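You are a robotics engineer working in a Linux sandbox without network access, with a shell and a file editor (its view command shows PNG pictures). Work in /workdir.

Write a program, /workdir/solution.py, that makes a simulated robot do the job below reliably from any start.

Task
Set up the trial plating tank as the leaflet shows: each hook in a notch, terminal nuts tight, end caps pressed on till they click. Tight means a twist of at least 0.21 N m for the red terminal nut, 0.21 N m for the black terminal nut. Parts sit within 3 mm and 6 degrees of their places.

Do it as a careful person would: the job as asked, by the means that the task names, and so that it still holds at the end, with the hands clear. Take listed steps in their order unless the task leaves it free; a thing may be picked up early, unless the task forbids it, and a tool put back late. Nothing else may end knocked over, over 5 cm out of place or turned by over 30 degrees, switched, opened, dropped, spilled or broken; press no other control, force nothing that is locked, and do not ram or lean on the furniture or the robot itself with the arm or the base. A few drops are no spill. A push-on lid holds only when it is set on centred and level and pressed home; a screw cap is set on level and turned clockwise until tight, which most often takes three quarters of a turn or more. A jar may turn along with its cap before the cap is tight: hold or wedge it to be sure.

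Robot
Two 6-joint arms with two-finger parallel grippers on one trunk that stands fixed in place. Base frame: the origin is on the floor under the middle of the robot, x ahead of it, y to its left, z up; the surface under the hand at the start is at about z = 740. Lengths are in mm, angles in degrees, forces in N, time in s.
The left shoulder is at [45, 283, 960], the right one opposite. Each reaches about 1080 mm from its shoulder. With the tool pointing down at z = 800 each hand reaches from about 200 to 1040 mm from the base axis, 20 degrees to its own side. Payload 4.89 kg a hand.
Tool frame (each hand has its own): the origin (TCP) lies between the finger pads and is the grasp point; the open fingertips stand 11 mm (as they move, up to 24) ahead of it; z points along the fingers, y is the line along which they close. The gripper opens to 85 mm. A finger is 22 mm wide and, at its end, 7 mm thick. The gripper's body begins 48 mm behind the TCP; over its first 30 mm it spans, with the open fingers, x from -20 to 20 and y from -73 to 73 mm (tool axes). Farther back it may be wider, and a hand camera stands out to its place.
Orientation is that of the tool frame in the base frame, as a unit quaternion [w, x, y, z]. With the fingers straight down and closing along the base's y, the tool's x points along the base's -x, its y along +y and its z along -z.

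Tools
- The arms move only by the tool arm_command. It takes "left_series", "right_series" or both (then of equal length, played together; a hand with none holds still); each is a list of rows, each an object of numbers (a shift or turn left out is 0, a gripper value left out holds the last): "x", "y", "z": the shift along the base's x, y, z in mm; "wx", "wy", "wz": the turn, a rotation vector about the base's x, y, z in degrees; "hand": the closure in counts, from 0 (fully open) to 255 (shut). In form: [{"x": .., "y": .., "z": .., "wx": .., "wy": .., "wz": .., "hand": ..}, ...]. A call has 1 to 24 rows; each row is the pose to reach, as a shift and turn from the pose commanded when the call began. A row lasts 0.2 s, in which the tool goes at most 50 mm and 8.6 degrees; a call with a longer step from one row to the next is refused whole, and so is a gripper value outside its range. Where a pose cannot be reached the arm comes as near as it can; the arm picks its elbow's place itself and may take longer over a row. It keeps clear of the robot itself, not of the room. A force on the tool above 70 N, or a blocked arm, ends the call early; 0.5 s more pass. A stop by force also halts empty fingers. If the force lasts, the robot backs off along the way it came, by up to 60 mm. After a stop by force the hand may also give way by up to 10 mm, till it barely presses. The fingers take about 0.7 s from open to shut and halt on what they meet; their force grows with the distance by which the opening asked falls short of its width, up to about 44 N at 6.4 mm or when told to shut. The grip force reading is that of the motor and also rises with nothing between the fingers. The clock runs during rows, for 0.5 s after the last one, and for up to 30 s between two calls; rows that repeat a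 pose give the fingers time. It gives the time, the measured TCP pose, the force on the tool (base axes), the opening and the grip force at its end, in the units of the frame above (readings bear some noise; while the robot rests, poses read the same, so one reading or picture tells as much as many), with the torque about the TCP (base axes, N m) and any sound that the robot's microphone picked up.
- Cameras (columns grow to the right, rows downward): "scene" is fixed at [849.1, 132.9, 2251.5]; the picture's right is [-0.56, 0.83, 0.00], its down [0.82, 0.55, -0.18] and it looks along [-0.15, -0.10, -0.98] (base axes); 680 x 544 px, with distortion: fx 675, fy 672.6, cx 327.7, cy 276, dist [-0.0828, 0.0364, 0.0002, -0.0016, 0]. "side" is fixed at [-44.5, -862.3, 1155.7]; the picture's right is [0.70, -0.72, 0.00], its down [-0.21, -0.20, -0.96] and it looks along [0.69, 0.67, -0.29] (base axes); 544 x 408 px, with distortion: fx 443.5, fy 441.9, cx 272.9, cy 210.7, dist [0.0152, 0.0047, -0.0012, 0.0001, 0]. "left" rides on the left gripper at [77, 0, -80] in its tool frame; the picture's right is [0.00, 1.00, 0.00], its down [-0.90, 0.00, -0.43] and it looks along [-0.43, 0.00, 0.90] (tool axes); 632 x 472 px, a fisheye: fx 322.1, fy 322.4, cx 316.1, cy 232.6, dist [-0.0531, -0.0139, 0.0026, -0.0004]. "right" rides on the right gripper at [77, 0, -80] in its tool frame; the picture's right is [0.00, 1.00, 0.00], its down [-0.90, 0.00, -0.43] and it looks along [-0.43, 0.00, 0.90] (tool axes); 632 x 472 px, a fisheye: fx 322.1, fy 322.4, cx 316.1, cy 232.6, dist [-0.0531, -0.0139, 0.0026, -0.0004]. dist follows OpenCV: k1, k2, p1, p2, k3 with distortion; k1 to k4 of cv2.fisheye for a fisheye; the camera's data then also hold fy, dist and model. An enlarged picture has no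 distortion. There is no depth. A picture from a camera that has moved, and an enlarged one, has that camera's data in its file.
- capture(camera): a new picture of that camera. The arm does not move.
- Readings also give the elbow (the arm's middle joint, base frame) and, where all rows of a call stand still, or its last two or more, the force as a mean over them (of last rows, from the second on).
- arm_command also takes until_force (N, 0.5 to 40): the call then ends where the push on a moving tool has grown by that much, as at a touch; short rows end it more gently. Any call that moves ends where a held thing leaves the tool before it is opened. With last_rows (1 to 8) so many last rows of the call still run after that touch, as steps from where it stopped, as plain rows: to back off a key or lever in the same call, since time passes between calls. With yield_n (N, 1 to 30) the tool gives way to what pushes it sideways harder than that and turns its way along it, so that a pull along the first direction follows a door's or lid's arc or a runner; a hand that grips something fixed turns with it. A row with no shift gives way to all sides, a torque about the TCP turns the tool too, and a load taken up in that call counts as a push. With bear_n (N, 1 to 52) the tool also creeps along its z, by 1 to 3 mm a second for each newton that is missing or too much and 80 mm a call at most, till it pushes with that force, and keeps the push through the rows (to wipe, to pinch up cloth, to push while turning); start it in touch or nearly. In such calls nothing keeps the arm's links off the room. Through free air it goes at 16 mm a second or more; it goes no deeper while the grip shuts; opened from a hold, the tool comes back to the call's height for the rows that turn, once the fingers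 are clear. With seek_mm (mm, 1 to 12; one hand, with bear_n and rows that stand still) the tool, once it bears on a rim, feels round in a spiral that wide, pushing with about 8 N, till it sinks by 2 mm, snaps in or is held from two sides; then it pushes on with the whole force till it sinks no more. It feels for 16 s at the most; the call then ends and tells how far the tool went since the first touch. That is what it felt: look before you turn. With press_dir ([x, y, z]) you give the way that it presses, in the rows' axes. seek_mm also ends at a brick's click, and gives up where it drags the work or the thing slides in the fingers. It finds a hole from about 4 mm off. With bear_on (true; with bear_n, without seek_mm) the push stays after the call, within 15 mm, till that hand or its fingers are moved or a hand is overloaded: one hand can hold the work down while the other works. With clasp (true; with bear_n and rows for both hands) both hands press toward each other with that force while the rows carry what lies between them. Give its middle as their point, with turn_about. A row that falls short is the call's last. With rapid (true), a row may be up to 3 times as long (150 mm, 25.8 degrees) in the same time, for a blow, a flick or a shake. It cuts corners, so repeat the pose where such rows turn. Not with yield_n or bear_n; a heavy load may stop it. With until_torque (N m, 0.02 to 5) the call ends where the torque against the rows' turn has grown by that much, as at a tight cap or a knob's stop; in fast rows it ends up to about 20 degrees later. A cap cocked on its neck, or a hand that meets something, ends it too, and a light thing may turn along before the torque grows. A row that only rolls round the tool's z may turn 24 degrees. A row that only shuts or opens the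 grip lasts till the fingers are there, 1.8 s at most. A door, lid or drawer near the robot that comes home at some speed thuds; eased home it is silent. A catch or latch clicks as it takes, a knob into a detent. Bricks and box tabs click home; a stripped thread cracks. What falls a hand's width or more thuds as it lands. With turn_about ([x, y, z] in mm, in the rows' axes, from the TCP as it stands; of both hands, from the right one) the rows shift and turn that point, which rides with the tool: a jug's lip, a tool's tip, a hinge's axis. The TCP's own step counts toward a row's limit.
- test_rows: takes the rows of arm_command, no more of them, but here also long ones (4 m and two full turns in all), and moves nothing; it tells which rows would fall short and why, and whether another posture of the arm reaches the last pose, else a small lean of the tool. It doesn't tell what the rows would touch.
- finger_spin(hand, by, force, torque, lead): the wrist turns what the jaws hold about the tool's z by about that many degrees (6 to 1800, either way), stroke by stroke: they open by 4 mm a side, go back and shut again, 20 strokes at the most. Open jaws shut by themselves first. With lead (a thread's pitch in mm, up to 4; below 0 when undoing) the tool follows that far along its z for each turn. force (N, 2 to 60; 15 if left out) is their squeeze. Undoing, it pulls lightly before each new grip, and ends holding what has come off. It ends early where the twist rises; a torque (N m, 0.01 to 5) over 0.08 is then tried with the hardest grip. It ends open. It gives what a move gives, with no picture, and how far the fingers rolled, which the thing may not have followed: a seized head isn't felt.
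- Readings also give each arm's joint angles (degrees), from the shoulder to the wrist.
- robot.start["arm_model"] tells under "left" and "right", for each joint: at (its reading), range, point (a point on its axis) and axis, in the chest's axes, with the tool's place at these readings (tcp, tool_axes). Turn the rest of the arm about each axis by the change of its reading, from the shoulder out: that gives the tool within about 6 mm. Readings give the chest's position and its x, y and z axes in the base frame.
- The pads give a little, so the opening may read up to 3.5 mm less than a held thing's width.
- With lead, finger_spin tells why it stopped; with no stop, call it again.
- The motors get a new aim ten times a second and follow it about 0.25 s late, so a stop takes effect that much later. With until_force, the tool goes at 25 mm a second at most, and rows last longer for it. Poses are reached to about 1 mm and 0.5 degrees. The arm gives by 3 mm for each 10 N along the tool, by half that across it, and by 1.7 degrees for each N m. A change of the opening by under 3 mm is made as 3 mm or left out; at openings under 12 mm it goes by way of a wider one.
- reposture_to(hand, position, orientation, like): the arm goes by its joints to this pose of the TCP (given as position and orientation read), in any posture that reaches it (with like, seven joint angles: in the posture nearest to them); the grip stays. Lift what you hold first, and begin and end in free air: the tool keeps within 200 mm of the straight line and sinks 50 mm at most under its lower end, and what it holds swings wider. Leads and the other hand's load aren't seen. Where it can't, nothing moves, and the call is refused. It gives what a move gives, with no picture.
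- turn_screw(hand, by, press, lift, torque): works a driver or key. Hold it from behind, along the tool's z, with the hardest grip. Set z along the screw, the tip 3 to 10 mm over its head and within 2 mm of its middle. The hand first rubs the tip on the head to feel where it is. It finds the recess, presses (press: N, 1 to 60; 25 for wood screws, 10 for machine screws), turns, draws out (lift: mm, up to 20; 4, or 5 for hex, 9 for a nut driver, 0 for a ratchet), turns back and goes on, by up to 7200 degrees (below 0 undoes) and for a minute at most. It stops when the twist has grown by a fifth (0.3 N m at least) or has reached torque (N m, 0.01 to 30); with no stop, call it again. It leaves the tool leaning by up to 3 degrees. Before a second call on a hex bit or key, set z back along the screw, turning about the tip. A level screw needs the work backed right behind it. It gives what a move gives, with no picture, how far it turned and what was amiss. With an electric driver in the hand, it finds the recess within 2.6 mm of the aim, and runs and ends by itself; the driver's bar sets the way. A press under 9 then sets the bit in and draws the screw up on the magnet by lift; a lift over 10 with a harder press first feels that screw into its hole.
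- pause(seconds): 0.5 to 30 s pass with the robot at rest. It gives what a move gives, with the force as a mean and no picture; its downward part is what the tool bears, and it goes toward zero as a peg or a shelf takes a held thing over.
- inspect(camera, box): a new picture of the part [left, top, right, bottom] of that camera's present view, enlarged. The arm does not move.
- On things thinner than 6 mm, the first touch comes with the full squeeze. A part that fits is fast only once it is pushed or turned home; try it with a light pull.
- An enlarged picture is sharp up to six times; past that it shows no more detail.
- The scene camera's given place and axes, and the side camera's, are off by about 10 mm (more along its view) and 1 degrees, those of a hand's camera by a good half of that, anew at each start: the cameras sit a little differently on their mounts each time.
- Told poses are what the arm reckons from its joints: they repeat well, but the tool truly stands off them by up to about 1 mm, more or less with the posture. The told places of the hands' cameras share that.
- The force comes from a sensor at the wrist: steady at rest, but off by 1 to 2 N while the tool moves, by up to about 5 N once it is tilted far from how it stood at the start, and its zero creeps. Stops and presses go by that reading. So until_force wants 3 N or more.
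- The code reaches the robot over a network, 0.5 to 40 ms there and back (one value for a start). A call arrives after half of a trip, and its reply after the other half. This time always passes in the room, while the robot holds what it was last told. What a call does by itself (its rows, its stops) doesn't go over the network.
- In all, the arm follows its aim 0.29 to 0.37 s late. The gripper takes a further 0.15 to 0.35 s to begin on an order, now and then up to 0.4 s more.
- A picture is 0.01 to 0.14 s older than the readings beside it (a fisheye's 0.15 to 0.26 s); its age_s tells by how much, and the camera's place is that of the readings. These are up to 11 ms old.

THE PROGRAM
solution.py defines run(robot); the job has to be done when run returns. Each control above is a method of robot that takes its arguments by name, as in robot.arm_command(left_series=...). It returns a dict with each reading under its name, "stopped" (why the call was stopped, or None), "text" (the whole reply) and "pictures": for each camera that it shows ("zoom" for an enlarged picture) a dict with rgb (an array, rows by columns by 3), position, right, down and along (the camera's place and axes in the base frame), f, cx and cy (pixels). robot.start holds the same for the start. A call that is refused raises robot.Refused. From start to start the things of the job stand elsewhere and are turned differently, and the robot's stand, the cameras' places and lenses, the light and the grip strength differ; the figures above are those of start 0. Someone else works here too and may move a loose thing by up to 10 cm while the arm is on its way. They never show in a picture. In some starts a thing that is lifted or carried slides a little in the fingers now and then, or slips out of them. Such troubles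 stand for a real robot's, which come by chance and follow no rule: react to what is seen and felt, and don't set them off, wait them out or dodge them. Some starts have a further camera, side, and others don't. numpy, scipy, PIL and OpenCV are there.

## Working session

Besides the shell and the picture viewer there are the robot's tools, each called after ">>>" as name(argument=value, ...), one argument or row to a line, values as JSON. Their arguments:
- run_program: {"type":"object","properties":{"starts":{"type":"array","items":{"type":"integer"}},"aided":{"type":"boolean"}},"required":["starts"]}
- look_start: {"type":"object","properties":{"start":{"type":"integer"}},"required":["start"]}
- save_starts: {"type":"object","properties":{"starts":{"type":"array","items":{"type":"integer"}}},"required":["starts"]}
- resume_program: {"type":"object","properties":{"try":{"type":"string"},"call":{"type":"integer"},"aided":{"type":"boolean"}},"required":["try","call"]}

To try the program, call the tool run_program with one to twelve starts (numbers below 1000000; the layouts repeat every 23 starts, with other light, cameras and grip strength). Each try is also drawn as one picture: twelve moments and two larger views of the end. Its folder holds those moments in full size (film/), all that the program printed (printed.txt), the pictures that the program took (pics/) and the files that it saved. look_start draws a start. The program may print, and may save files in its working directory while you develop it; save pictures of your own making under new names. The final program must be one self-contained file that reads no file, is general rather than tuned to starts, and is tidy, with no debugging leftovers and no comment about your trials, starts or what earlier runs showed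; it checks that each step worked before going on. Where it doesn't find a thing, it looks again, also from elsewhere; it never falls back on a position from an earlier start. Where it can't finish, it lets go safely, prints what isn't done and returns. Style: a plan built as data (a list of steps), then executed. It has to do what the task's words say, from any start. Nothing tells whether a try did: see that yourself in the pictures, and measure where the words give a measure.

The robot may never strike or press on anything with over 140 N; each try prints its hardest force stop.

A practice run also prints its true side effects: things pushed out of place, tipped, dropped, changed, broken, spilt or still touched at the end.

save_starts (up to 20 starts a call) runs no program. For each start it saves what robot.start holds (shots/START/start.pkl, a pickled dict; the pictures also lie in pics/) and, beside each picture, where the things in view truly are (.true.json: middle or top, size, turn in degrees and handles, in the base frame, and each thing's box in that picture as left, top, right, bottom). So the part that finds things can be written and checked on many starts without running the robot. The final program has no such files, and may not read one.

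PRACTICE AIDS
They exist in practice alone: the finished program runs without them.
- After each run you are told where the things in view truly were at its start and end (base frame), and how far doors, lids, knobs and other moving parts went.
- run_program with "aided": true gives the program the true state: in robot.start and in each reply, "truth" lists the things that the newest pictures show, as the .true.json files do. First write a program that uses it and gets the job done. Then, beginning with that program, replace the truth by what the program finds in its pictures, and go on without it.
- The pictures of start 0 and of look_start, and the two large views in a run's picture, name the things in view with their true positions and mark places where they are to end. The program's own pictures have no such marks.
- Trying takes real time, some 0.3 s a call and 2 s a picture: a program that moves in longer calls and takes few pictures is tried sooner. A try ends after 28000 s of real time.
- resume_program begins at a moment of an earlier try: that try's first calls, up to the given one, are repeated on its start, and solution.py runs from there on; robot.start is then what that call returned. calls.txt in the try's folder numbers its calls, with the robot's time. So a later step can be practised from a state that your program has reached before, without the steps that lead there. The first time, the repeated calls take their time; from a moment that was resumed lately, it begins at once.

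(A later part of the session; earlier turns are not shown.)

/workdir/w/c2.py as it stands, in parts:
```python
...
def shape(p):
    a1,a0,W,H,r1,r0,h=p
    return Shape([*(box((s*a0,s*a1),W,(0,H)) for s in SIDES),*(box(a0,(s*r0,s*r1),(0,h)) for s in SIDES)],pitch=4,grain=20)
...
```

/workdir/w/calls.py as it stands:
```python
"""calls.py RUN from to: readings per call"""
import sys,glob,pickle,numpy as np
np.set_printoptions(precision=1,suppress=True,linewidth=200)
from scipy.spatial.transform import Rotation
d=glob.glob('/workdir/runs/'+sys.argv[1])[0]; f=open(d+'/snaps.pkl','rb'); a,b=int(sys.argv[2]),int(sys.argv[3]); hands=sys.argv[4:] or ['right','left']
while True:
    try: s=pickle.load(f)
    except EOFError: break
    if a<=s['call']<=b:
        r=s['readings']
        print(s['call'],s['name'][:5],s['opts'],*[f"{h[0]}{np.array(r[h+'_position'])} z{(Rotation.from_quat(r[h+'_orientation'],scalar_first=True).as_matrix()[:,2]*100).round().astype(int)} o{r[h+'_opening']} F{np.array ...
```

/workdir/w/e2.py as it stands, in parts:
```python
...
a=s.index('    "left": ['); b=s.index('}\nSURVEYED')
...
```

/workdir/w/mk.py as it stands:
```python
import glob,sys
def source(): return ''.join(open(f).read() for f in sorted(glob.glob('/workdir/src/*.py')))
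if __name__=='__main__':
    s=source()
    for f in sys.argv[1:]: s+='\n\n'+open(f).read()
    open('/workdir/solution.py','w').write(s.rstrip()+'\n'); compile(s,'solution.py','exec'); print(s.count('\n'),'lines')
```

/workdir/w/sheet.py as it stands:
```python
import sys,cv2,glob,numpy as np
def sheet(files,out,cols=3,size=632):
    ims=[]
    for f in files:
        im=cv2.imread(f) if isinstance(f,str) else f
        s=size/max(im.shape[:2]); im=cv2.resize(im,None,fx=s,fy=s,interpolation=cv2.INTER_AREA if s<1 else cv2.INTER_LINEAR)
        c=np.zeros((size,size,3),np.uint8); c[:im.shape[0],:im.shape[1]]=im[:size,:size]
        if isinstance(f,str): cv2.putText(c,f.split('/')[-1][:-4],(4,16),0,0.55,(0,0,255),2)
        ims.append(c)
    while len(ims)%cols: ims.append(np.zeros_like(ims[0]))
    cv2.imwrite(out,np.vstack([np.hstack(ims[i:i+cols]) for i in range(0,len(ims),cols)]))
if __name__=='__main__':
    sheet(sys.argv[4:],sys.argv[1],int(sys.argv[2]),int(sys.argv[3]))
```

```bash
cd /workdir; cat src/80_work.py
```

```text
# ---------------------------------------------------------------------------------------------
# Carrying the moves out
# ---------------------------------------------------------------------------------------------

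MOVES_PER_STEP = 40
NUT_TORQUE, NUT_PITCH = 0.3, 1.25
ENTERED = {"red nut": 11.5, "black nut": 11.5, "cap": 5.5, "panel": 3.5, "anode": 3.5}


def probes(kind, height):
    """Sideways shifts to try when a part is stopped at a height over its seat."""
    if kind in HANGERS:
        return np.outer((0, 1, -1, 2, -2), 1.2 * EY if height > 9 else 2 * EX)
    return np.vstack([0 * EZ, 1.5 * compass(90), 2.7 * compass(60, 30)])


class Worker:
    def __init__(self, rig, scout):
        self.rig, self.scout, self.world = rig, scout, rig.world
        self.inspector, self.dead_ends, self.hitches, self.unseated = Inspector(rig, scout), 0, 0, 0
        self.actions = {"pick": self.pick, "draw": self.pick, "pass": self.hand_over, "rest": self.put_down,
                        "seat": self.seat, "slide": self.slide}

    @property
    def carrier(self):
        return next((arm for arm in self.rig.arms if arm.held), None)

    @property
    def displaced(self):
        return [thing for thing in self.world.things if thing.home is not None]

    @property
    def baffled(self):
        """Have so many moves failed that things are hardly as they are thought to be?"""
        return self.hitches >= 4

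    @cached_property
    def cramped(self):
        return [part for part in self.world.loose if hemmed_in(self.rig, part)]

    def done(self, step):
        if step is CLEAR:
            return not any(part in self.world.things and not part.rests for part in self.cramped)
        return not self.displaced if step is TIDY else any(thing.seat is step for thing in self.world.things)

    def do(self, step):
        """Make moves until a step is done, and any before it that have come undone. A move that
        fails is mistrusted from then on."""
        trouble, self.dead_ends, self.hitches, moves = "too many moves", 0, 0, 0
        while moves < MOVES_PER_STEP + 8 * self.unseated:
            move, moves = NO_MOVE, moves + 1
            try:
                self.mind_load()
                if self.done(step) and not self.carrier:
                    return
                due = next(one for one in PLAN if one is step or one.kind and not self.done(one))
                move = centring(self.rig, uncovering(self.rig, self.next_move(due)))
                if move.action:
                    self.actions[move.action](move, due)
                elif due is TIDY:
                    return
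            except Setback as setback:
                trouble = setback
                if move.action:
                    move.part.failed.append(move.hold)
                    dropped = self.carrier and not self.carrier.holds
                    self.hitches += 0 if dropped else 2 if move.action == "seat" else 1
        if step.kind:
            raise Impasse(f"{step.label}: {trouble}")

    def next_move(self, step):
        arm = self.carrier
        if arm:
            due = arm.held.kind == step.kind and not self.done(step)
            seats = arm.firm and due and not (self.world.strays or self.baffled)
            return Planner(self.rig, arm.held, step if seats else None).onward(arm, inverse(arm.grip), arm.width)
        if step is CLEAR:
            part = next(part for part in self.cramped if part in self.world.things and not part.rests)
            move = making_room(self.rig, part)
            if not move.action or len(part.failed) > 5:
                self.cramped.remove(part)
            return move
        if step is TIDY:
            return cheapest(returning(self.rig, fixture) for fixture in self.displaced)
        if self.baffled:
            self.hitches = 0
            self.scout.take_stock(step.place)
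        parts = [part for part in self.world.loose if part.kind == step.kind]
        for part in parts:
            if part.kind not in SMALL and self.inspector.sits(part.pose, step):
                part.seat = step
                return NO_MOVE
        if self.world.strays:
            parts = self.world.strays
            best = cheapest(fishing(self.rig, part, step) for part in parts)
        else:
            best = cheapest(Planner(self.rig, part, step).picking() for part in parts)
            if best.cost > COSTLY:
                best = next((move for move in (making_room(self.rig, part) for part in parts) if move.action), best)
        if not best.action:
            self.look_again(step.kind, parts)
        return best

    def look_again(self, kind, parts):
        """No move was found: see if the parts and the clutter lie otherwise than thought, or find further parts."""
        self.dead_ends += 1
        if self.dead_ends > 4:
            raise Impasse(f"no {kind} can be got at" if parts else f"no further {kind} was found")
        for part in parts:
            self.scout.confirm(part)
        if kind in self.scout.missing():
            self.scout.search(kind, self.world.tank.middle)
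        elif self.dead_ends > 1:
            self.scout.note_clutter(Finder(self.world, self.scout.overview(50)))

    def mind_load(self):
        """Notice a part that has slipped, and look for it if it has left the fingers."""
        arm = self.carrier
        if arm and not arm.holds:
            part, arm.held, arm.snagged = arm.load, None, False
            arm.back_off()
            arm.reopen(WIDE_OPEN)
            self.scout.search(part.kind, part.middle)
        elif arm and abs(arm.opening - arm.width) > 4:
            arm.width, arm.firm = round(arm.opening), False
        elif arm and arm.snagged:
            self.lift_clear(arm)

    def wind_up(self):
        """Put down what is in hand, put back what was slid aside, and take the hands away."""
        self.do(TIDY)
        if self.carrier:
            with suppress(Setback):
                self.carrier.creep(moved(self.carrier.pose, -400 * EZ), 4)
            with suppress(Setback):
                self.let_go(self.carrier, GAPE)
        for arm in 2 * self.rig.arms:
            arm.park()

    # --- taking hold and letting go

    def approach(self, move):
        move.arm.other.park()
        move.arm.reopen(move.width + move.gape)
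        move.arm.travel(move.part.pose @ move.hold @ shift(z=-STAND_OFF))

    def take(self, move, T):
        """Go in from the stand-off and close the fingers on the part at its pose, or come out again.
        The fingers reach further as they close, so they must not bear on anything then."""
        arm, tool = move.arm, T @ move.hold
        arm.settle(tool @ shift(z=-STAND_OFF))
        idle, left = arm.push, arm.creep(tool, 8, 4)
        if (arm.creep(tool, 4, 1) if 1 < left < 8 and not arm.leans else left) < 2.5:
            if arm.push > idle + 1.8:
                arm.follow([arm.pose @ shift(z=-1.2)])
            arm.spread(0)
            if (1 if move.skewed else move.width - 3.5) < arm.opening < move.width + 3:
                arm.width = round(arm.opening) if move.skewed else move.width
                return
            arm.spread(move.width + move.gape)
        arm.creep(tool @ shift(z=-STAND_OFF), 15)
        raise Setback(f"the fingers did not get hold of the {move.part.kind}")

    def note_grip(self, move, T):
        """The part that was at this pose is now held, midway between the pads."""
        arm = move.arm
        arm.held, arm.grip, arm.firm = move.part, inverse(arm.pose) @ T, not move.skewed
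        arm.grip[1, 3] = inverse(move.hold)[1, 3]

    def let_go(self, arm, gape):
        """Open the fingers and draw them back. Gives the part, which stays where it is."""
        part, arm.held, arm.claims = arm.held, None, []
        part.pose = arm.pose @ arm.grip
        self.world.things.append(part)
        arm.spread(arm.width + gape)
        arm.back_off()
        return part

    def regauge(self, arm, arms=None, guesses=()):
        """Measure the grip afresh. Tells whether it is as the last move was planned for."""
        before = arm.load.pose
        views = self.inspector.pictures(arms or self.inspector.post_watcher(arm), arm.load)
        if not self.inspector.gauge(arm, views, guesses):
            arm.firm = False
            return False
        return alike(before, arm.load.pose)

    # --- the moves

    def pick(self, move, step):
        arm, part = move.arm, move.part
        self.approach(move)
        if not self.inspector.sight(arm, part) and not part.confirmed:
            part.confirmed = self.scout.confirm(part)
            if not (part.confirmed and alike(part.pose, move.pose, 8, 180)):
                self.scout.mind_rack(move.pose[:3, 3])
            return
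        part.confirmed = False
        if not alike(part.pose, move.pose, 5, 12):
            return
        try:
            self.take(move, part.pose)
            self.draw_out(move, step)
        except Setback:
            if not arm.held:
                self.scout.mind_rack(part.middle)
                self.scout.confirm(part)
            raise
        if arm.held and move.action == "draw":
            self.let_go(arm, move.gape).failed.append(move.hold)
            self.scout.confirm(part)
        elif arm.held and (move.skewed or not self.inspector.unshifted(arm)):
            self.regauge(arm, guesses=[arm.load.pose @ squared(move.hold, arm.width)])
            if part.kind in BARS and differ(part.pose, arm.load.pose)[1] > 10:
                self.lift_clear(arm)

    def lift_clear(self, arm):
        """A bar that has swung in the fingers may lean on its far end: raise it till it hangs."""
        arm.snagged = False
        arm.other.park()
        arm.travel(moved(arm.pose, 120 * EZ))
        self.regauge(arm)

    def draw_out(self, move, step):
        """Take the gripped part along its way out; if it sticks, put it back. A cap that sticks on
        its peg is fast, and a nut that sticks on its post has only to be tightened."""
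        arm, part = move.arm, move.part
        self.world.things.remove(part)
        self.note_grip(move, part.pose)
        if part.seat:
            self.unfasten(arm)
        way = [arm.pose]
        for corner in moved(way[0], move.way_out):
            if arm.creep(corner, 12) > 4:
                for T in way[::-1]:
                    arm.creep(T, 8)
                fast = part.kind in SMALL and part.kind == step.kind and self.inspector.on_post(part, step)
                if fast and part.kind in NUTS:
                    self.tighten(arm, part.pose, 0)
                self.let_go(arm, GAPE if fast else move.gape)
                if not fast:
                    raise Setback(f"the {part.kind} did not come free")
                part.pose, part.seat = self.world.tank.pose @ shift(*step.place), step
                return
            way.append(corner)

    def unfasten(self, arm):
        """Free the gripped part of its seat: a cap is pulled off and a nut unscrewed."""
        arm.held.seat, self.unseated = None, min(self.unseated + 1, 30)
        if arm.held.kind == "cap":
            arm.creep(moved(arm.pose, 25 * EZ), 40, 2)
        for _ in range(4 if arm.held.kind in NUTS else 0):
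            self.rig.call("finger_spin", hand=arm.name, by=-1050, force=40, torque=1, lead=-NUT_PITCH)
            if arm.opening < arm.width + 1:
                break
        arm.spread(0)

    def hand_over(self, move, _step):
        taker, giver = move.arm, move.arm.other
        taker.reopen(move.width + GAPE)
        giver.travel(move.pose @ inverse(giver.grip))
        taker.travel(move.pose @ move.hold @ shift(z=-STAND_OFF))
        if self.regauge(giver, [giver, taker]):
            T = giver.load.pose
            self.take(move, T)
            self.note_grip(move, T)
            giver.held = None
            giver.spread(giver.width + GAPE)
            giver.back_off()

    def put_down(self, move, _step):
        arm = move.arm
        arm.other.park()
        arm.travel(moved(move.pose, 60 * EZ) @ move.hold)
        if arm.firm and not self.inspector.unshifted(arm) and not self.regauge(arm):
            return
        arm.other.park()
        if arm.creep(moved(move.pose, 10 * EZ) @ move.hold, 5) < 3:
            arm.creep(moved(move.pose, -6 * EZ) @ move.hold, 4, 1.5)
        part = self.let_go(arm, GAPE)
        part.failed, part.rests = [], part.rests + 1
        self.scout.confirm(part)

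    def slide(self, move, step):
        arm, fixture = move.arm, move.part
        self.approach(move)
        try:
            self.take(move, fixture.pose)
            grip = inverse(arm.pose) @ fixture.pose
            fixture.home = fixture.pose if fixture.home is None else fixture.home
            with suppress(Setback):
                arm.creep(move.pose @ inverse(grip), 40 if fixture.kind == "tank" else 25, 4)
            arm.relax()
            self.world.carry(fixture, pose(fixture.pose[:3, :3], [*(arm.pose @ grip)[:2, 3], fixture.pose[2, 3]]))
            arm.spread(move.width + move.gape)
            arm.back_off()
        finally:
            self.scout.relocate(fixture)
        if alike(fixture.pose, fixture.home, *IN_PLACE):
            fixture.home = None
        for part in self.world.loose:
            wanted = part.kind == step.kind or step is CLEAR and part in self.cramped
            if wanted and fixture.distance(part.middle)[0] < 160:
                self.scout.confirm(part)

    def seat(self, move, step):
        arm, spot = move.arm, move.pose[:3, 3]
        hover, tool = moved(move.pose, (step.entry + HOVER) * EZ), move.pose @ move.hold
        arm.travel(hover @ move.hold)
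        self.rig.heard, rolls = "", tool @ turn(EZ, np.arange(0, 360 if step.kind in NUTS else 1, 60))
        arm.claims = [*rolls[arm.reaches(rolls)], tool @ shift(z=-STAND_OFF), moved(tool, step.entry / 2 * EZ)]
        try:
            arms = self.inspector.post_watcher(arm, spot)
            seat = self.aim(arm, arms, move.pose, step)
            if seat is not None and step.kind in HANGERS:
                for height in (step.entry, 27):
                    arm.creep(moved(seat, height * EZ + 5 * seat[:3, 1]) @ inverse(arm.grip), 6)
                seat = self.aim(arm, arms, move.pose, step)
            if seat is not None:
                seat = self.insert(arm, seat @ shift(y=-0.5 * (step.kind in HANGERS)), step, move.drop)
                self.finish(arm, arms, seat, move.pose, step)
        finally:
            arm.claims = []
            if arm.held and arm.holds and arm.load.pose[2, 3] < hover[2, 3] - 10:
                arm.creep(moved(arm.pose, (hover[2, 3] - arm.load.pose[2, 3]) * EZ), 15)

    # --- seating

    def aim(self, arm, arms, seat, step):
        """Measure the part in hand and its seat. Gives the pose that this arm has to bring the
        part to, or None if things have shifted so that the move must be planned anew."""
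        tank, before = self.world.tank, arm.load.pose
        views = self.inspector.pictures(arms, arm.load, seat[:3, 3])
        drift = self.inspector.align(views, self.inspector.base(step), seat[:3, 3])
        if drift is None:
            self.scout.relocate(tank)
            self.scout.mind_rack()
            return None
        if differ(drift @ seat, seat)[0] > 3:
            self.world.carry(tank, drift @ tank.pose)
            return None
        arm.firm = self.inspector.gauge(arm, views)
        if not (arm.firm and alike(before, arm.load.pose)):
            return None
        if step.kind in SMALL and not self.inspector.verify(self.inspector.bar_at(step), views):
            return None
        if step.kind in SMALL:
            arm.grip = pose(frame(-EZ, arm.grip[:3, 0]), arm.grip[:3, 3])
        return drift @ seat

    def lower(self, arm, seat, step, drop):
        """Let the part straight down over a seat till it touches. Gives its height then."""
        hold, heights, bottom = inverse(arm.grip), [arm.load.pose[2, 3] - seat[2, 3]], drop or -2.5
        arm.settle(moved(seat, heights[0] * EZ) @ hold)
        while heights[-1] > bottom:
            near = heights[-1] < 24 or step.kind in INSTRUMENTS and -22 < heights[-1] - step.entry < 8
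            heights.append(max(bottom, heights[-1] - (1.5 if near else 5)))
        arm.feel(moved(seat, np.outer(heights, EZ)) @ hold, 5)
        return arm.load.pose[2, 3] - seat[2, 3]

    def insert(self, arm, seat, step, drop):
        """Bring the part down into its seat, feeling round where it is stopped. Gives the seat as felt."""
        height, entered = self.lower(arm, seat, step, drop), max(ENTERED.get(step.kind, 6), drop + 1.5)
        while height > entered:
            for aside in probes(step.kind, height):
                arm.line(moved(arm.pose, (seat[2, 3] + height + 4 - arm.load.pose[2, 3]) * EZ))
                reached = self.lower(arm, seat @ shift(*aside), step, drop)
                if reached < max(height - 3, entered):
                    seat, height = seat @ shift(*aside), reached
                    break
            else:
                arm.creep(moved(arm.pose, 30 * EZ), 15)
                raise Setback(f"the {step.kind} does not go into its seat")
        return seat

    def finish(self, arm, arms, felt, seat, step):
        """Fasten the part if need be, let go of it and check it."""
        if step.kind in NUTS:
            self.tighten(arm, felt, 1200)
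        part = self.let_go(arm, GAPE if step.kind in NUTS else 10)
        if step.kind == "cap" and not self.press_home(arm, felt):
            self.scout.confirm(part)
            raise Setback("the cap did not click")
        part.pose, part.seat, part.failed = seat, step, []
        if step.kind not in SMALL:
            self.inspector.verify(part, self.inspector.pictures(arms, part, seat[:3, 3]))

    def tighten(self, arm, seat, least):
        """Screw the nut down till the twist is reached, with the tool on the post's axis from the
        second stroke on. If that takes less than the least turn, it is cocked and is taken off again."""
        turn_made = 0
        for by in (150, 1050, 1050, 1050, 1050):
            reply = self.rig.call("finger_spin", hand=arm.name, by=by, force=20, torque=NUT_TORQUE, lead=NUT_PITCH)
            turn_made, tight = turn_made + reply["fingers rolled"], "torque asked for" in (reply["stopped"] or "")
            if tight or arm.opening < 2:
                break
            arm.settle(pose(arm.pose[:3, :3], [*seat[:2, 3], arm.pose[2, 3]]), 0.6)
        if not tight:
            self.scout.confirm(self.let_go(arm, GAPE))
            raise Setback("the nut did not get tight")
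        if turn_made < least:
            self.rig.call("finger_spin", hand=arm.name, by=-turn_made - 360, force=30, lead=-NUT_PITCH)
            raise Setback("the nut went on askew")

    def press_home(self, arm, seat):
        """Press on the cap with the shut fingertips. Tells whether it has clicked."""
        above = arm.pose
        top = pose(above[:3, :3], seat[:3, 3] + EZ * (SHAPES["cap"].bounds[1, 2] + finger_reach(0)))
        arm.spread(0)
        arm.creep(moved(top, 7 * EZ), 5)
        for force in (28, 40):
            arm.creep(moved(top, -16 * EZ), force, 1)
            arm.follow(between(arm.pose, moved(arm.pose, 5 * EZ)))
            if "snap" in self.rig.heard:
                break
        arm.follow(between(arm.pose, above, 30))
        return "snap" in self.rig.heard
```

```bash
cd /workdir; cat src/78_inspect.py; cat w/sh.py; cat w/trace.py | head -120
```

```text
# ---------------------------------------------------------------------------------------------
# Measuring parts in the fingers and in their seats
# ---------------------------------------------------------------------------------------------

# How far a fit may stray along and about the axes
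ON_BENCH, IN_HAND = (4, 4, 0.7, 1, 1, 5), (2, 0.7, 1, 1, 3, 1)
LEVEL, NEARLY_STILL = (4, 4, 0.05, 0.01, 0.01, 1), (1, 1, 0.05, 0.01, 0.01, 0.1)
CLOSING_IN, PLAIN = (2, 1.2, 0.7, 0.5), 0.33


def some_points(thing, count=40):
    return apply(thing.pose, thing.shape.points[::max(1, len(thing.shape.points) // count)])


def slips(part, pads, views, others):
    """The likeliest poses that a part may have slid and swung to between the pads."""
    steps, thin = np.arange(-12, 13, 3), max(1, len(part.shape.points) // 60)
    shifts = np.array([(x, 0, z) for x in steps for z in steps if np.hypot(x, z) < 13]) @ pads[:3, :3].T
    angles = np.arange(-30, 31, 10) if part.kind in SMALL else np.arange(-60, 61, 4)
    swung, found = pads @ turn(EY, angles) @ inverse(pads) @ part.pose, np.zeros((len(angles), len(shifts)))
    for (k, T), view in itertools.product(enumerate(swung), views):
        points, tangents = visible_edges(part.shape, T, view, others, thin)
        inner = view.holds(apply(T, points), 60)
        worth = np.nan_to_num(glance(points[inner], tangents[inner], moved(T, shifts), view, 1.8))
        found[k] += worth / (1 + 10 / (inner.sum() + 0.1))
    return distinct(moved(swung[:, None], shifts).reshape(-1, 4, 4)[np.argsort(-found.ravel())], part.shape, 4)


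class Inspector:
    """A hand's own camera tells little along its line of sight, so the other hand's looks on from the side."""

    def __init__(self, rig, scout):
        self.rig, self.scout, self.world = rig, scout, rig.world

    def sight(self, arm, part):
        """Is a part still where it was seen? Mends its pose."""
        view = arm.picture(some_points(part), 30)
        T, tally = fit(part.shape, part.pose, [view], self.world.without(part), CLOSING_IN, ON_BENCH)
        there = support(tally) > PLAIN and norm(apply(T, part.shape.middle) - part.middle) < 3
        part.pose = rolled(part.kind, T, [view], self.world.without(part)) if there else part.pose
        return there

    def unshifted(self, arm):
        """Does the part sit in the fingers as it did, as far as the hand's own camera can tell?"""
        part, view = arm.load, arm.picture(some_points(arm.load), 30)
        T, tally = fit(part.shape, part.pose, [view], self.world.things, CLOSING_IN, IN_HAND, arm.pose[:3, :3])
        return support(tally) > 0.4 and alike(T, part.pose)

    def post_watcher(self, arm, spot=None):
        """Send the other arm to see the part in this one's hand, and a spot too. Gives the arms that see it."""
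        points = frame_points = some_points(arm.load)
        if spot is not None:
            points, frame_points = (np.vstack([points, disc(spot + 2 * EZ, radius)]) for radius in (15, 50))
        own_eye = (arm.pose @ arm.mount)[:3, 3]
        for T in self.scout.viewpoints(arm.other, points, frame_points, 2, [own_eye], (), arm.hand)[0]:
            with suppress(Setback):
                arm.other.travel(T)
                return [arm, arm.other]
        arm.other.park()
        return [arm]

    def pictures(self, arms, part, spot=None):
        points = some_points(part) if spot is None else np.vstack([some_points(part), disc(spot, 45)])
        return [arm.picture(points, 30) for arm in arms]

    def gauge(self, arm, views, guesses=()):
        """Measure how the part sits in the fingers. Tells whether it was seen."""
        part, others, pads = arm.load, self.world.things, arm.pose @ shift(z=finger_reach(arm.width) - 5)
        slack = (4, 0.7, 4, 1.5, 3, 1.5) if part.kind in SMALL else (8, 1, 8, 10, 20, 10)
        slack = slack if len(views) > 1 else (2, 0.7, 1, 1, 4, 1)
        mirrored = twins(part.kind, part.pose)[1:2] if part.kind in HANGERS and len(views) > 1 else ()
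        found = [fit(part.shape, T, views, others, CLOSING_IN, slack, pads[:3, :3], pads[:3, 3])
                 for T in (part.pose, *guesses, *mirrored, *slips(part, pads, views, others))]
        scores = [support(tally) - 0.04 * bool(k) for k, (_, tally) in enumerate(found)]
        if max(scores) > PLAIN:
            arm.grip = inverse(arm.pose) @ rolled(part.kind, found[np.argmax(scores)][0], views, others)
        return max(scores) > PLAIN

    def bar_at(self, step):
        return next((bar for bar in self.world.all(*BARS) if bar.seat and bar.seat.place[1] == step.place[1]), None)

    def base(self, step):
        """What the seat of a step is measured from."""
        return step.kind in HANGERS and self.bar_at(step) or self.world.tank

    def align(self, views, base, spot):
        """Make the views agree with the first about where a base stands, round a spot. Gives how far
        that is from where it was thought to be, or None if it is not seen."""
        others = self.world.without(base) + [arm.load for arm in self.rig.arms if arm.held]
        T, tally = fit(base.shape, base.pose, views, others, (2.5, 1.5, 0.8, 0.5), LEVEL, pivot=spot)
        if support(tally) < PLAIN:
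            return None
        seen = [fit(base.shape, T, [view], others, CLOSING_IN[1:], NEARLY_STILL, pivot=spot)[0] for view in views]
        for view, its in zip(views, seen):
            view.pose = seen[0] @ inverse(its) @ view.pose
        return seen[0] @ inverse(base.pose)

    def sits(self, T, step):
        """Is this pose of a part well within what is allowed for the place of a step?"""
        local = inverse(self.world.tank.pose @ shift(*step.place)) @ T
        angle = (angle_between(local[:3, 2], EZ) if len(step.turns) > 2
                 else min(differ(local, turn(EZ, a))[1] for a in step.turns))
        return norm(local[:3, 3]) < 2.6 and angle < 5

    def on_post(self, part, step):
        local = inverse(self.world.tank.pose @ shift(*step.place)) @ part.pose
        return norm(local[:2, 3]) < 3 and local[2, 3] < (4 if part.kind == "cap" else 10) and local[2, 2] > 0.99

    def shows_seated(self, part, views):
        drift = self.align(views, self.base(part.seat), part.pose[:3, 3])
        if drift is None:
            return False
        T, tally = fit(part.shape, drift @ part.pose, views, self.world.without(part), CLOSING_IN, (3, 3, 3, 3, 3, 8),
                       pivot=part.pose[:3, 3])
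        T = rolled(part.kind, T, views, self.world.without(part))
        return support(tally) > PLAIN - 0.05 and self.sits(inverse(drift) @ T, part.seat)

    def verify(self, part, views):
        """Is a part in its seat? Looks from further sides if these views leave a doubt. If not, it counts as loose."""
        if not self.shows_seated(part, views):
            frame_points = np.vstack([some_points(part), disc(part.pose[:3, 3], 50)])
            if not self.shows_seated(part, self.scout.look(some_points(part), 4, frame_points, (), (part,))):
                part.seat = None
                self.scout.confirm(part)
        return bool(part.seat)

    def review(self):
        """Check again all that merely hangs or stands in its seat."""
        parts = [part for part in self.world.all(*INSTRUMENTS, *HANGERS) if part.seat]
        tops = np.array([apply(part.pose, (0, 0, part.shape.bounds[1, 2])) for part in parts])
        views = self.scout.look(tops + EZ, 4, some_points(self.world.tank))
        for part in parts:
            self.verify(part, views)


import json,sys,glob,os
sys.path.insert(0,'/workdir/w')
from sheet import sheet
r=glob.glob('/workdir/runs/'+sys.argv[1])[0]; c0=int(sys.argv[2]); n=int(sys.argv[3]) if len(sys.argv)>3 else 6
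meta=json.load(open(f'{r}/log.json'))['views']
fs=sorted(glob.glob(f'{r}/pics/*zoom.png'),key=lambda f:int(os.path.basename(f).split('_')[0]))
sheet([f for f,m in zip(fs,meta) if m['call']>c0][:n],'/workdir/w/a.png',3,int(sys.argv[4]) if len(sys.argv)>4 else 360)
# ---- dev tracing (never in the final program)
import json as _json, time as _time, pickle as _pickle, traceback as _tb
_LOG=dict(views=[]); _OUT=open('trace.txt','w'); _T0=_time.time(); _RIG=[]; _DEPTH=[0]; _TAG=['over']; _CALLS=[0]
def _fmt(v):
    if isinstance(v,Thing): return '<%s %s z%s s%.2f>'%(v.kind,np.round(v.middle).astype(int).tolist() if v.pose is not None else '',np.round(v.pose[:3,2],2).tolist(),v.score)
    if isinstance(v,Move): return _desc(v)
    if isinstance(v,Arm): return v.name
    if isinstance(v,np.ndarray): return str(np.round(v[:3,3],1).tolist()) if v.shape==(4,4) else str(np.round(v,2).tolist()) if v.size<7 else 'arr'
    if isinstance(v,(list,tuple)): return '['+' '.join(map(_fmt,v))+']' if len(v)<8 and not any(isinstance(x,View) for x in v) else 'n%d'%len(v)
    if isinstance(v,(float,np.floating)): return '%.2f'%v
    if isinstance(v,(str,int,bool,np.bool_,type(None))): return str(v)
    return getattr(v,'label',type(v).__name__)
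def trace(*a):
    _OUT.write('%4d c%d %s%s\n'%(_RIG[0].readings['time_s'] if _RIG else 0,_CALLS[0],' '*_DEPTH[0],' '.join(map(_fmt,a)))); _OUT.flush()
def _wrap(cls,name,before=True):
    f=getattr(cls,name)
    def g(self,*a,**k):
        if before: trace('>',name,*a)
        _DEPTH[0]+=1
        try: r=f(self,*a,**k)
        except Setback as e: _DEPTH[0]-=1; trace('!',name,str(e)); raise
        _DEPTH[0]-=1
        if r is not None and (before or len(r)): trace('=',name,r)
        return r
    setattr(cls,name,g)
_pic=Arm.picture
def _picture(self,*a,**k):
    v=_pic(self,*a,**k); _CALLS[0]+=1
    _LOG['views'].append(dict(hand=self.name,tag='over' if not a else 'close',pos=self.reading('position').tolist(),opening=self.opening,call=_CALLS[0])); return v
Arm.picture=_picture
_call=Rig.call
def _rcall(self,name,**k):
    if not _RIG: _RIG.append(self)
    r=_call(self,name,**k); _CALLS[0]+=1
    if r['stopped'] and 'until_force' not in k: trace('STOPPED',name,str(r['stopped']))
    return r
Rig.call=_rcall
def dump(rig,name='state'):
    _json.dump(_LOG,open('log.json','w'))
    _pickle.dump(dict(things=[(t.kind,t.pose,t.score,getattr(t.seat,'label',None)) for t in rig.world.things],top=rig.world.top,cal=[(a.mount,a.zeros) for a in rig.arms],cast=[a.cast for a in rig.arms],by=rig.world.bystanders.data,clutter=None if rig.world.clutter is None else rig.world.clutter.data),open(name+'.pkl','wb'))
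for _n in ('confirm','comb','search'): _wrap(Scout,_n)
_wrap(Finder,'find',False)

def _desc(m):
    if not m.action: return 'NONE'
    h=m.hold; tip=h[:3,3]+h[:3,2]*finger_reach(m.width)
    return f"{m.action} {m.part.kind} {m.arm.name[0]} c{m.cost:.1f} w{m.width:.0f} tip{tip.round().astype(int).tolist()} rel{tilt_of(h):.0f} tilt{tilt_of(m.pose@h):.0f} at{m.pose[:3,3].round().astype(int).tolist()}"+(f" drop{m.drop}" if m.drop else '')+(' narrow' if m.gape<GAPE else '')
_NOTES=[0]
def note(view,items):
    im=view.rgb[:,:,::-1].copy()
    for k,(shape,T) in enumerate(items):
        p,_=visible_edges(shape,T,view)
        for q in view.project(apply(T,p))[0]: cv2.circle(im,tuple((q*16).astype(int)),14,[(255,0,255),(0,255,0)][k%2],-1,cv2.LINE_AA,4)
    _NOTES[0]+=1; cv2.imwrite('n%03d_c%d.jpg'%(_NOTES[0],_CALLS[0]),im); trace('note',_NOTES[0])
def _key(start): return '%d_%d_%d'%(start['left_position'][0]*10,start['right_position'][1]*10,start['pictures']['scene']['position'][0]*10)
def surveyed(robot):
    import os
    rig=Rig(robot); scout=Scout(rig); f='/workdir/cache/%s.pkl'%_key(robot.start); _RIG.append(rig)
    if os.path.exists(f):
        S=_pickle.load(open(f,'rb'))
        for a,c in zip(rig.arms,S['cal']): a.mount,a.zeros=c
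        rig.world.things=[Thing(k,SHAPES[k],T,sc) for k,T,sc,_ in S['things']]; rig.world.top=S['top']; rig.world.clutter=cKDTree(S['clutter'])
    else:
        scout.survey(); dump(rig,f[:-4])
    dump(rig,'survey')
    return rig,scout
for _n in ('pick','hand_over','put_down','seat','slide','look_again'): _wrap(Worker,_n)
_wrap(Scout,'relocate'); _wrap(Inspector,'review')
_SUP=[]; _support=support
def support(t): v=_support(t); _SUP.append(v); return v
def _d(A,B): D=inverse(A)@B; return np.r_[D[:3,3],rotvec(D[:3,:3])].round(1)
def _notes(views,items):
    ims=[]
    for view in views[:4]:
        im=view.rgb[:,:,::-1].copy()
        for k,(shape,T) in enumerate(items):
            p,_=visible_edges(shape,T,view)
            for q in view.project(apply(T,p))[0]: cv2.circle(im,tuple((q*16).astype(int)),14,[(255,0,255),(0,255,0)][k%2],-1,cv2.LINE_AA,4)
        ims.append(cv2.copyMakeBorder(im,0,max(0,700-im.shape[0]),0,0,0)[:700])
    _NOTES[0]+=1; cv2.imwrite('n%03d_c%d.jpg'%(_NOTES[0],_CALLS[0]),np.hstack(ims)); return 'n%d'%_NOTES[0]
def _spy(cls,name,report,pre=lambda *a,**k:None):
    f=getattr(cls,name)
    def g(self,*a,**k):
        n=len(_SUP); before=pre(*a,**k); r=f(self,*a,**k); trace(name,*report(self,r,before,_SUP[n:],*a,**k)); return r
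    setattr(cls,name,g)
_LASTV=[]
_pic2=Arm.picture
def _picture2(self,*a,**k): v=_pic2(self,*a,**k); _LASTV[:]=[v]; return v
Arm.picture=_picture2
_spy(Inspector,'sight',lambda s,r,b,u,arm,part:(r,u[0],_d(b,part.pose)[:3],_notes(_LASTV,[(part.shape,part.pose)])),lambda arm,part:part.pose)
_spy(Inspector,'unshifted',lambda s,r,b,u,arm:(r,u[0],arm.opening,_notes(_LASTV,[(arm.held.shape,arm.load.pose)])))
_spy(Inspector,'gauge',lambda s,r,b,u,arm,views,*g:(len(views),u[0],max(u),_d(b,arm.load.pose),_notes(views,[(arm.held.shape,arm.load.pose)])),lambda arm,*a:arm.load.pose)
_spy(Inspector,'align',lambda s,r,b,u,views,base,spot:(u[0],None if r is None else (apply(r,spot)-spot)[:2].round(1),[(v.eye-e)[:2].round(1) for v,e in zip(views[1:2],b[1:])]),lambda views,*a:[v.eye.copy() for v in views])
_sits=Inspector.sits; _LASTS=[]
def _sits2(self,T,step): _LASTS[:]=[T,_d(self.world.tank.pose@shift(*step.place),T)]; return _sits(self,T,step)
Inspector.sits=_sits2
_spy(Inspector,'shows_seated',lambda s,r,b,u,part,views:(r,u[-1],_LASTS[1] if _LASTS else '',_notes(views,[(part.shape,_LASTS[0] if _LASTS else part.pose)])),lambda *a:_LASTS.clear())
_spy(Worker,'lower',lambda s,r,b,u,arm,seat,step,drop:(r,arm.reading('ft_force').round(1)))
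_spy(Worker,'tighten',lambda s,r,b,u,arm,seat,least:(_d(seat,arm.load.pose)[:3],))
_rcall2=Rig.call
def _rcall3(self,name,**k):
    r=_rcall2(self,name,**k)
    if r.get('heard'): trace('HEARD',str(r['heard']))
    if 'until_force' in k and r['stopped'] and 'was asked' not in r['stopped']: trace('STOPPED',str(r['stopped']))
    if name=='finger_spin': trace('spin',r['fingers rolled'])
    return r
Rig.call=_rcall3
_SNAP=open('snaps.pkl','wb'); _SIG=[None]
def _td(t): return dict(kind=t.kind,pose=t.pose,score=t.score,seat=PLAN.index(t.seat) if t.seat else None,failed=list(t.failed),rests=t.rests,home=t.home)
_rcall4=Rig.call
def _rcall5(self,name,**k):
    r=_rcall4(self,name,**k)
    s=dict(call=_CALLS[0],name=name,opts={a:b for a,b in k.items() if 'series' not in a},readings={a:b for a,b in r.items() if a not in('pictures','text','truth')},arms=[(a.held and _td(a.held),a.grip,a.width,a.firm) for a in self.arms])
    sig=[(id(t),t.pose.tobytes(),id(t.seat),len(t.failed)) for t in self.world.things]
    if sig!=_SIG[0]: _SIG[0]=sig; s['things']=[_td(t) for t in self.world.things]
    _pickle.dump(s,_SNAP); _SNAP.flush(); return r
Rig.call=_rcall5
_cr=Arm.creep
def _creep(self,T,force,step=5.0):
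    r=_cr(self,T,force,step)
```

```bash
cd /workdir; export OMP_NUM_THREADS=1 OPENBLAS_NUM_THREADS=1; python3 w/calls.py 035_start141 496 504 | cut -c1-220; cat w/lib.py
```

```text
496 arm_c {'until_force': 12} r[ 828.3 -279.4  840.6] z[   0    0 -100] o27.5 F[1.1 0.3 0.1] q[   0   48    0   67  115   90 -128] l[ 400.5  559.6 1130.2] z[   0    0 -100] o23.5 F[-0.6  0.3 -0.6] q[-44 -21   0 109  88  
497 pause {'seconds': 0.5} r[ 828.2 -279.4  840.3] z[   0    0 -100] o27.5 F[1.2 0.4 0. ] q[   0   48    0   67  115   90 -128] l[ 400.5  559.6 1130.2] z[   0    0 -100] o23.5 F[-0.6  0.3 -0.6] q[-44 -21   0 109  88  90 
499 arm_c {} r[701.9 -33.1 936.8] z[   0    1 -100] o27.5 F[ 0.8 -0.3  0.6] q[ 21  38   0  69 107  90  -5] l[ 400.4  559.7 1130.2] z[   0    0 -100] o23.5 F[-0.7  0.5 -0.9] q[-44 -21   0 109  88  90 -44]  
500 arm_c {} r[701.9 -33.8 937. ] z[   0    1 -100] o27.5 F[0.9 0.4 0.7] q[ 21  38   0  69 107  90  -5] l[ 771.9   61.6 1118.4] z[-28 -45 -85] o23.5 F[-1.5 -1.4 -1.8] q[  8  53   0  17  56  61 112]  
501 pause {'seconds': 0.5} r[701.8 -33.2 937. ] z[   0    1 -100] o27.5 F[1.3 0.2 0.5] q[ 21  38   0  69 107  90  -5] l[ 771.8   62.1 1117.4] z[-28 -45 -85] o23.5 F[-1.4 -0.9 -1.3] q[  8  53   0  17  57  61 111]  
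504 arm_c {} r[701.8 -33.3 937.1] z[   0    1 -100] o27.5 F[1.2 0.2 0.8] q[ 21  38   0  69 107  90  -5] l[ 400.2  560.3 1130. ] z[   0    0 -100] o23.5 F[-0.4  0.1 -0.4] q[-44 -21   0 109  88  90 -44]  
import glob,json,pickle,sys,time,os,types
sys.path.insert(0,'/workdir/w')
import mk
open('/workdir/w/_sol.py','w').write(mk.source())
from _sol import *
import _sol as sol
from sheet import sheet
np.set_printoptions(precision=2,suppress=True,linewidth=170)
def loadview(f,arm,pos,opening=85):
    j=json.load(open(f[:-3]+'json')); j['rgb']=cv2.imread(f)[:,:,::-1].copy(); v=View(j,arm.name,pose(frame(j['along'],j['right'])@MOUNT[:3,:3].T,pos),arm.cast); v.name=f
    v.blinds=[Thing('fingers',finger_shape(opening),None)]; arm.place(v); return v
def draw(v,things,others=(),crop=None,up=1):
    im=v.rgb[:,:,::-1].copy(); im=cv2.resize(im,None,fx=up,fy=up,interpolation=cv2.INTER_CUBIC); allp=[]
    for k,t in enumerate(things):
        p,_=visible_edges(t.shape,t.pose,v,[o for o in others if o is not t])
        px=(v.project(apply(t.pose,p))[0]+0.5)*up-0.5; allp+=list(px)
        for q in px: cv2.circle(im,tuple((q*16).astype(int)),20,[(255,0,255),(0,255,0),(255,128,0),(0,0,255)][k%4],-1,cv2.LINE_AA,4)
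    if crop and allp:
        a=np.array(allp); c=(a.min(0)+a.max(0))/2; h=int((a.max(0)-a.min(0)).max()/2*1.15+10)
        im=cv2.getRectSubPix(im,(2*h,2*h),tuple(map(float,c)))
    return im
def truth(s):
    seen={}
    for f in glob.glob(f'/workdir/shots/{s%23}/pics/*.true.json'):
        for th in json.load(open(f))['things']: seen[(th['name'],tuple(th['centre']))]=th
    return list(seen.values())
class FakeRobot:
    def __init__(s,k): s.start=pickle.load(open(f'/workdir/shots/{k%23}/start.pkl','rb'))
def startof(d): return int(d.rstrip('/').split('start')[-1])
def loadrun(d):
    """uncalibrated views of a survey run: rig, overview views, finger views"""
    rig=Rig(FakeRobot(startof(d))); fs=sorted(glob.glob(d+'/pics/*zoom.png'),key=lambda f:int(os.path.basename(f).split('_')[0]))
    if os.path.exists(d+'/log.json'): meta=json.load(open(d+'/log.json'))['views']
    else: meta=[dict(hand=m[0],tag='over',opening=85,pos=m[1][0]) for m in pickle.load(open(d+'/views.pkl','rb'))]
    out={}
    for f,m in zip(fs,meta):
        v=loadview(f,rig.arms[m['hand']=='left'],m['pos'],m['opening']); v.meta=m; out.setdefault(m['tag'],[]).append(v)
    return rig,out
def plot_lines(L,W,things=(),out='w/a.png',x=(330,1130),y=(-750,600),s=1.4,pts=None):
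    im=np.full((int((x[1]-x[0])*s),int((y[1]-y[0])*s),3),255,np.uint8)
    P=lambda X:(np.stack([y[1]-X[...,1],x[1]-X[...,0]],-1)*s*16).astype(int)
    for X,w in zip(L,W):
        c=cv2.applyColorMap(np.uint8([[np.clip((X[:,2].mean()-735)/160*255,0,255)]]),cv2.COLORMAP_TURBO)[0,0].tolist(); p=P(X)
        cv2.line(im,tuple(p[0]),tuple(p[1]),c,1,cv2.LINE_AA,4)
    if pts is not None:
        for p in P(pts): cv2.circle(im,tuple(p),16,(0,160,0),-1,cv2.LINE_AA,4)
    for t in things:
        for p in P(apply(t.pose,t.shape.points)): cv2.circle(im,tuple(p),10,(255,0,255),-1,cv2.LINE_AA,4)
        cv2.putText(im,'%s %.2f'%(t.kind[:7],t.score),tuple(P(t.middle)//16),0,0.4,(0,0,0),1)
    if out: cv2.imwrite(out,im)
    return im

def prepared(d):
    """calibrated overview with its lines (cached)"""
    rig,V=loadrun(d); views=V['over']
    if not os.path.exists(d+'/prep.pkl'):
        calibrate(rig.arms,views); L,W=raise_lines(views,BENCH); pickle.dump(([(a.mount,a.zeros) for a in rig.arms],L,W),open(d+'/prep.pkl','wb'))
    cal,L,W=pickle.load(open(d+'/prep.pkl','rb'))
    for a,c in zip(rig.arms,cal): a.mount,a.zeros=c
    for vs in V.values():
        for v in vs: rig.arms[v.hand=='left'].place(v)
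    return rig,V,L,W
def load_things(rig,d,drop=()):
    rig.world.things=[Thing(k,SHAPES[k],T,s) for k,T,s in pickle.load(open(d+'/things.pkl','rb')) if k not in drop]; rig.world.top=rig.world.tank.pose[2,3]
def replay(d,state='state'):
    """rig with the run's calibration and things, and its views"""
    rig,V=loadrun(d); S=pickle.load(open(d+'/'+state+'.pkl','rb'))
    for a,c in zip(rig.arms,S['cal']): a.mount,a.zeros=c
    for a,c in zip(rig.arms,S.get('cast',())): a.cast[:]=c
    for vs in V.values():
        for v in vs: rig.arms[v.hand=='left'].place(v)
    rig.world.things=[Thing(k,SHAPES[k],T,s) for k,T,s,_ in S['things']]; rig.world.top=S['top']
    rig.world.clutter=None if S['clutter'] is None else cKDTree(S['clutter'])
    V['all']=sorted(sum(V.values(),[]),key=lambda v:v.meta['call'])
    return rig,V
NAMES={'trial tank':'tank','nickel anode':'anode','brass test panel':'panel','immersion heater':'heater','stem thermometer':'thermometer','red terminal nut':'red nut','end cap':'cap','black terminal nut':'black nut'}
def compare(world,s):
    out=[]
    for th in truth(s):
        k=NAMES.get(th['name'],th['name']); c=[t for t in world.all(k)]
        if not c: out.append(f'{k}:MISSING {th["centre"]}'); continue
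        t=min(c,key=lambda t:norm(t.middle-th['centre'])); e=norm(t.middle-th['centre']); ti=angle_between(t.pose[:3,2],EZ)-th['tilt']
        if e>3 or abs(ti)>6: out.append(f"{k}{th['centre']} tilt {th['tilt']}: off {e:.0f} {ti:.0f}")
    return out
def surveyof(s): return [d for d in sorted(glob.glob(f'/workdir/runs/01[12]_start{s}'))][-1]
def keyof(start): return '%d_%d_%d'%(start['left_position'][0]*10,start['right_position'][1]*10,start['pictures']['scene']['position'][0]*10)
def world_of(s):
    rig=Rig(FakeRobot(s)); f=f'/workdir/cache/{keyof(rig.robot.start)}.pkl'; S=pickle.load(open(f if os.path.exists(f) else surveyof(s)+'/state.pkl','rb'))
    for a,c in zip(rig.arms,S['cal']): a.mount,a.zeros=c
    rig.world.things=[Thing(k,SHAPES[k],T,sc) for k,T,sc,_ in S['things']]; rig.world.top=S['top']; rig.world.clutter=cKDTree(S['clutter']); return rig
def place_arm(arm,T,opening=None):
    r=arm.rig.readings=dict(arm.rig.readings); r[arm.name+'_position']=T[:3,3]; r[arm.name+'_orientation']=Rotation.from_matrix(T[:3,:3]).as_quat(scalar_first=True)
    if opening is not None: r[arm.name+'_opening']=opening
def at(run,call):
    """rig as it was at a call of a traced run"""
    d=glob.glob('/workdir/runs/'+run)[0]; rig=Rig(FakeRobot(startof(d))); f=open(d+'/snaps.pkl','rb'); S=None
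    while True:
        try: s=pickle.load(f)
        except EOFError: break
        if s['call']>call: break
        if 'things' in s: S=s
        last=s
    base=pickle.load(open(d+'/survey.pkl','rb')); rig.world.top=base['top']; rig.world.clutter=cKDTree(base['clutter']); rig.world.bystanders=cKDTree(base.get('by',np.zeros((0,3))))
    def mk(t): return Thing(t['kind'],SHAPES[t['kind']],t['pose'],t['score'],None if t['seat'] is None else PLAN[t['seat']],False,t['failed'],t['rests'],t['home'])
    rig.world.things=[mk(t) for t in S['things']]; rig.readings=last['readings']
    for a,c,h in zip(rig.arms,base['cal'],last['arms']):
        a.mount,a.zeros=c; a.held=None if h[0] is None else mk(h[0]); a.grip,a.width,a.firm=h[1:]
    return rig
def world_run(d):
    d=glob.glob('/workdir/runs/'+d)[-1]; rig=Rig(FakeRobot(startof(d))); S=pickle.load(open(d+'/survey.pkl','rb'))
    for a,c in zip(rig.arms,S['cal']): a.mount,a.zeros=c
    rig.world.things=[Thing(k,SHAPES[k],T,sc) for k,T,sc,_ in S['things']]; rig.world.top=S['top']; rig.world.clutter=cKDTree(S['clutter']); return rig
def latest():
    seen={}
    for d in sorted(glob.glob('/workdir/runs/0[2-9]*')):
        if os.path.exists(d+'/survey.pkl') and int(d.split('/')[-1][:3]) not in (23,25,26): seen[startof(d)%23]=d.split('/')[-1]
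    return seen

def views_of(run,c0,c1):
    """rig at call c0 and the views taken between two calls"""
    d=glob.glob('/workdir/runs/'+run)[0]; rig=at(run,c0); S=pickle.load(open(d+'/survey.pkl','rb'))
    for a,c in zip(rig.arms,S.get('cast',())): a.cast[:]=c
    meta=json.load(open(d+'/log.json'))['views']; fs=sorted(glob.glob(d+'/pics/*zoom.png'),key=lambda f:int(os.path.basename(f).split('_')[0]))
    return rig,[loadview(f,rig.arms[m['hand']=='left'],m['pos'],m['opening']) for f,m in zip(fs,meta) if c0<m['call']<=c1]
```

```bash
cd /workdir; ls runs/035_start141/n0{28,29,30,31,36,37}*; python3 - <<'E'
import cv2,glob,numpy as np
fs=[glob.glob('/workdir/runs/035_start141/n0%d*'%k)[0] for k in (30,36)]
ims=[cv2.imread(f) for f in fs]; print([i.shape for i in ims])
w=max(i.shape[1] for i in ims)
cv2.imwrite('/workdir/w/a.png',np.vstack([cv2.copyMakeBorder(i,0,0,0,w-i.shape[1],0) for i in ims]))
E
python3 w/tr.py '035_start141' 6 7 -v | cut -c1-200 | tail -32
```

```text
runs/035_start141/n028_c490.jpg
runs/035_start141/n029_c498.jpg
runs/035_start141/n030_c503.jpg
runs/035_start141/n031_c523.jpg
runs/035_start141/n036_c582.jpg
runs/035_start141/n037_c598.jpg
[(700, 1264, 3), (700, 1264, 3)]
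 c681 > pick pick red nut r c0.9 w27 tip[0,0,7] rel0 tilt0 at[350,-200,740] | sight True 0.44 [-0.1,0.0,0.0] n44 | unshifted True 0.44 27.50 n45
 c693 > seat seat red nut r c0.0 w27 tip[0,0,7] rel0 tilt0 at[702,-32,873] | align 0.63 [-0.2,-0.3] [[0.2,-0.4]] | gauge 2 0.27 0.27 [0.0,0.0,0.0,0.0,0.0,0.0] n46
 c698 > put_down rest red nut r c4.8 w27 tip[0,0,7] rel0 tilt0 at[350,-200,741] | touch 4 4.75
 c705 > confirm <red nut [351,-200,751] z[0.0,0.0,1.0] s0.58> | = confirm True
 c714 > pick pick red nut r c1.0 w27 tip[0,0,7] rel0 tilt1 at[351,-200,740] | sight True 0.45 [-0.1,-0.3,0.0] n47 | unshifted True 0.45 27.50 n48
 c726 > seat seat red nut r c0.0 w27 tip[0,0,7] rel0 tilt0 at[702,-32,873] | align 0.64 [-0.1,0.2] [[0.3,-0.0]] | gauge 2 0.28 0.28 [0.0,0.0,0.0,0.0,0.0,0.0] n49
 c732 > put_down rest red nut r c4.8 w27 tip[0,0,7] rel0 tilt0 at[350,-200,741] | touch 4 4.97
 c739 > confirm <red nut [350,-200,751] z[-0.0,-0.0,1.0] s0.58> | = confirm True
 c748 > pick pick red nut r c1.0 w27 tip[0,0,7] rel0 tilt1 at[350,-200,740] | sight True 0.41 [0.4,-0.3,0.1] n50 | unshifted True 0.44 27.90 n51
 c760 > seat seat red nut r c0.0 w27 tip[0,0,7] rel0 tilt0 at[702,-32,873] | align 0.62 [-0.1,-0.0] [[0.4,-0.2]] | gauge 2 0.28 0.28 [0.0,0.0,0.0,0.0,0.0,0.0] n52
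 c766 > put_down rest red nut r c5.0 w27 tip[0,0,7] rel0 tilt0 at[350,-200,741] | touch 4 5.22
 c772 > confirm <red nut [350,-200,751] z[0.0,-0.0,1.0] s0.58> | = confirm True
 c781 > pick pick red nut r c1.0 w27 tip[0,0,7] rel0 tilt1 at[351,-200,740] | sight True 0.41 [-0.0,-0.0,0.1] n53 | unshifted True 0.47 27.50 n54
 c793 > seat seat red nut r c0.0 w27 tip[0,0,7] rel0 tilt0 at[702,-32,873] | align 0.64 [-0.2,-0.1] [[-0.0,-0.1]] | gauge 2 0.29 0.29 [0.0,0.0,0.0,0.0,0.0,0.0] n55
 c798 > put_down rest red nut r c4.7 w27 tip[0,0,7] rel0 tilt0 at[350,-200,741] | touch 4 4.83
 c805 > confirm <red nut [350,-200,751] z[0.0,0.0,1.0] s0.59> | = confirm True
 c814 > pick pick red nut r c1.0 w27 tip[0,0,7] rel0 tilt0 at[350,-200,740] | sight True 0.40 [0.4,-0.0,0.1] n56 | unshifted True 0.47 27.20 n57
 c826 > seat seat red nut r c0.0 w27 tip[0,0,7] rel0 tilt0 at[702,-32,873] | align 0.59 [0.0,-0.1] [[0.6,-0.2]] | gauge 2 0.30 0.30 [0.0,0.0,0.0,0.0,0.0,0.0] n58
 c832 > put_down rest red nut r c5.0 w27 tip[0,0,7] rel0 tilt0 at[350,-200,741] | touch 4 5.11
 c838 > confirm <red nut [350,-200,751] z[-0.01,0.0,1.0] s0.60> | = confirm True
 c847 > pick pick red nut r c1.0 w27 tip[0,0,7] rel0 tilt1 at[351,-200,740] | sight True 0.43 [-0.3,0.0,0.1] n59 | unshifted True 0.44 26.90 n60
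 c859 > seat seat red nut r c0.0 w27 tip[0,0,7] rel0 tilt0 at[702,-32,873] | align 0.62 [-0.1,-0.2] [[0.4,-0.3]] | gauge 2 0.27 0.27 [0.0,0.0,0.0,0.0,0.0,0.0] n61
 c864 > put_down rest red nut r c4.7 w27 tip[0,0,7] rel0 tilt0 at[350,-200,741] | touch 4 6.73
 c870 > confirm <red nut [350,-200,753] z[-0.0,-0.0,1.0] s0.60> | = confirm True
 c879 > pick pick red nut r c1.0 w27 tip[0,0,7] rel0 tilt1 at[350,-200,740] | sight True 0.41 [-0.2,0.1,0.1] n62 | unshifted True 0.46 26.90 n63
 c891 > seat seat red nut r c0.0 w27 tip[1,0,7] rel0 tilt0 at[702,-32,873] | align 0.65 [-0.2,-0.2] [[0.4,-0.2]] | gauge 2 0.29 0.29 [0.0,0.0,0.0,0.0,0.0,0.0] n64
 c896 > put_down rest red nut r c4.7 w27 tip[1,0,7] rel0 tilt0 at[350,-200,741] | touch 4 7.04
 c903 > confirm <red nut [350,-200,753] z[-0.0,0.0,1.0] s0.61> | = confirm True
 c912 > pick pick red nut r c1.0 w27 tip[0,0,7] rel0 tilt0 at[351,-200,740] | sight True 0.44 [0.3,0.2,0.1] n65 | unshifted True 0.43 27.20 n66
 c925 > put_down rest red nut r c34.7 w27 tip[0,0,6] rel1 tilt1 at[350,-200,741] | unshifted True 0.44 27.20 n67 | touch 4 4.82
 c932 > confirm <red nut [350,-200,751] z[0.0,-0.0,1.0] s0.61> | = confirm True
 c941 > pick pick red nut r c0.9 w27 tip[0,0,7] rel0 tilt1 at[349,-199,740] | sight True 0.43 [-0.1,-0.1,0.1] n68
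```

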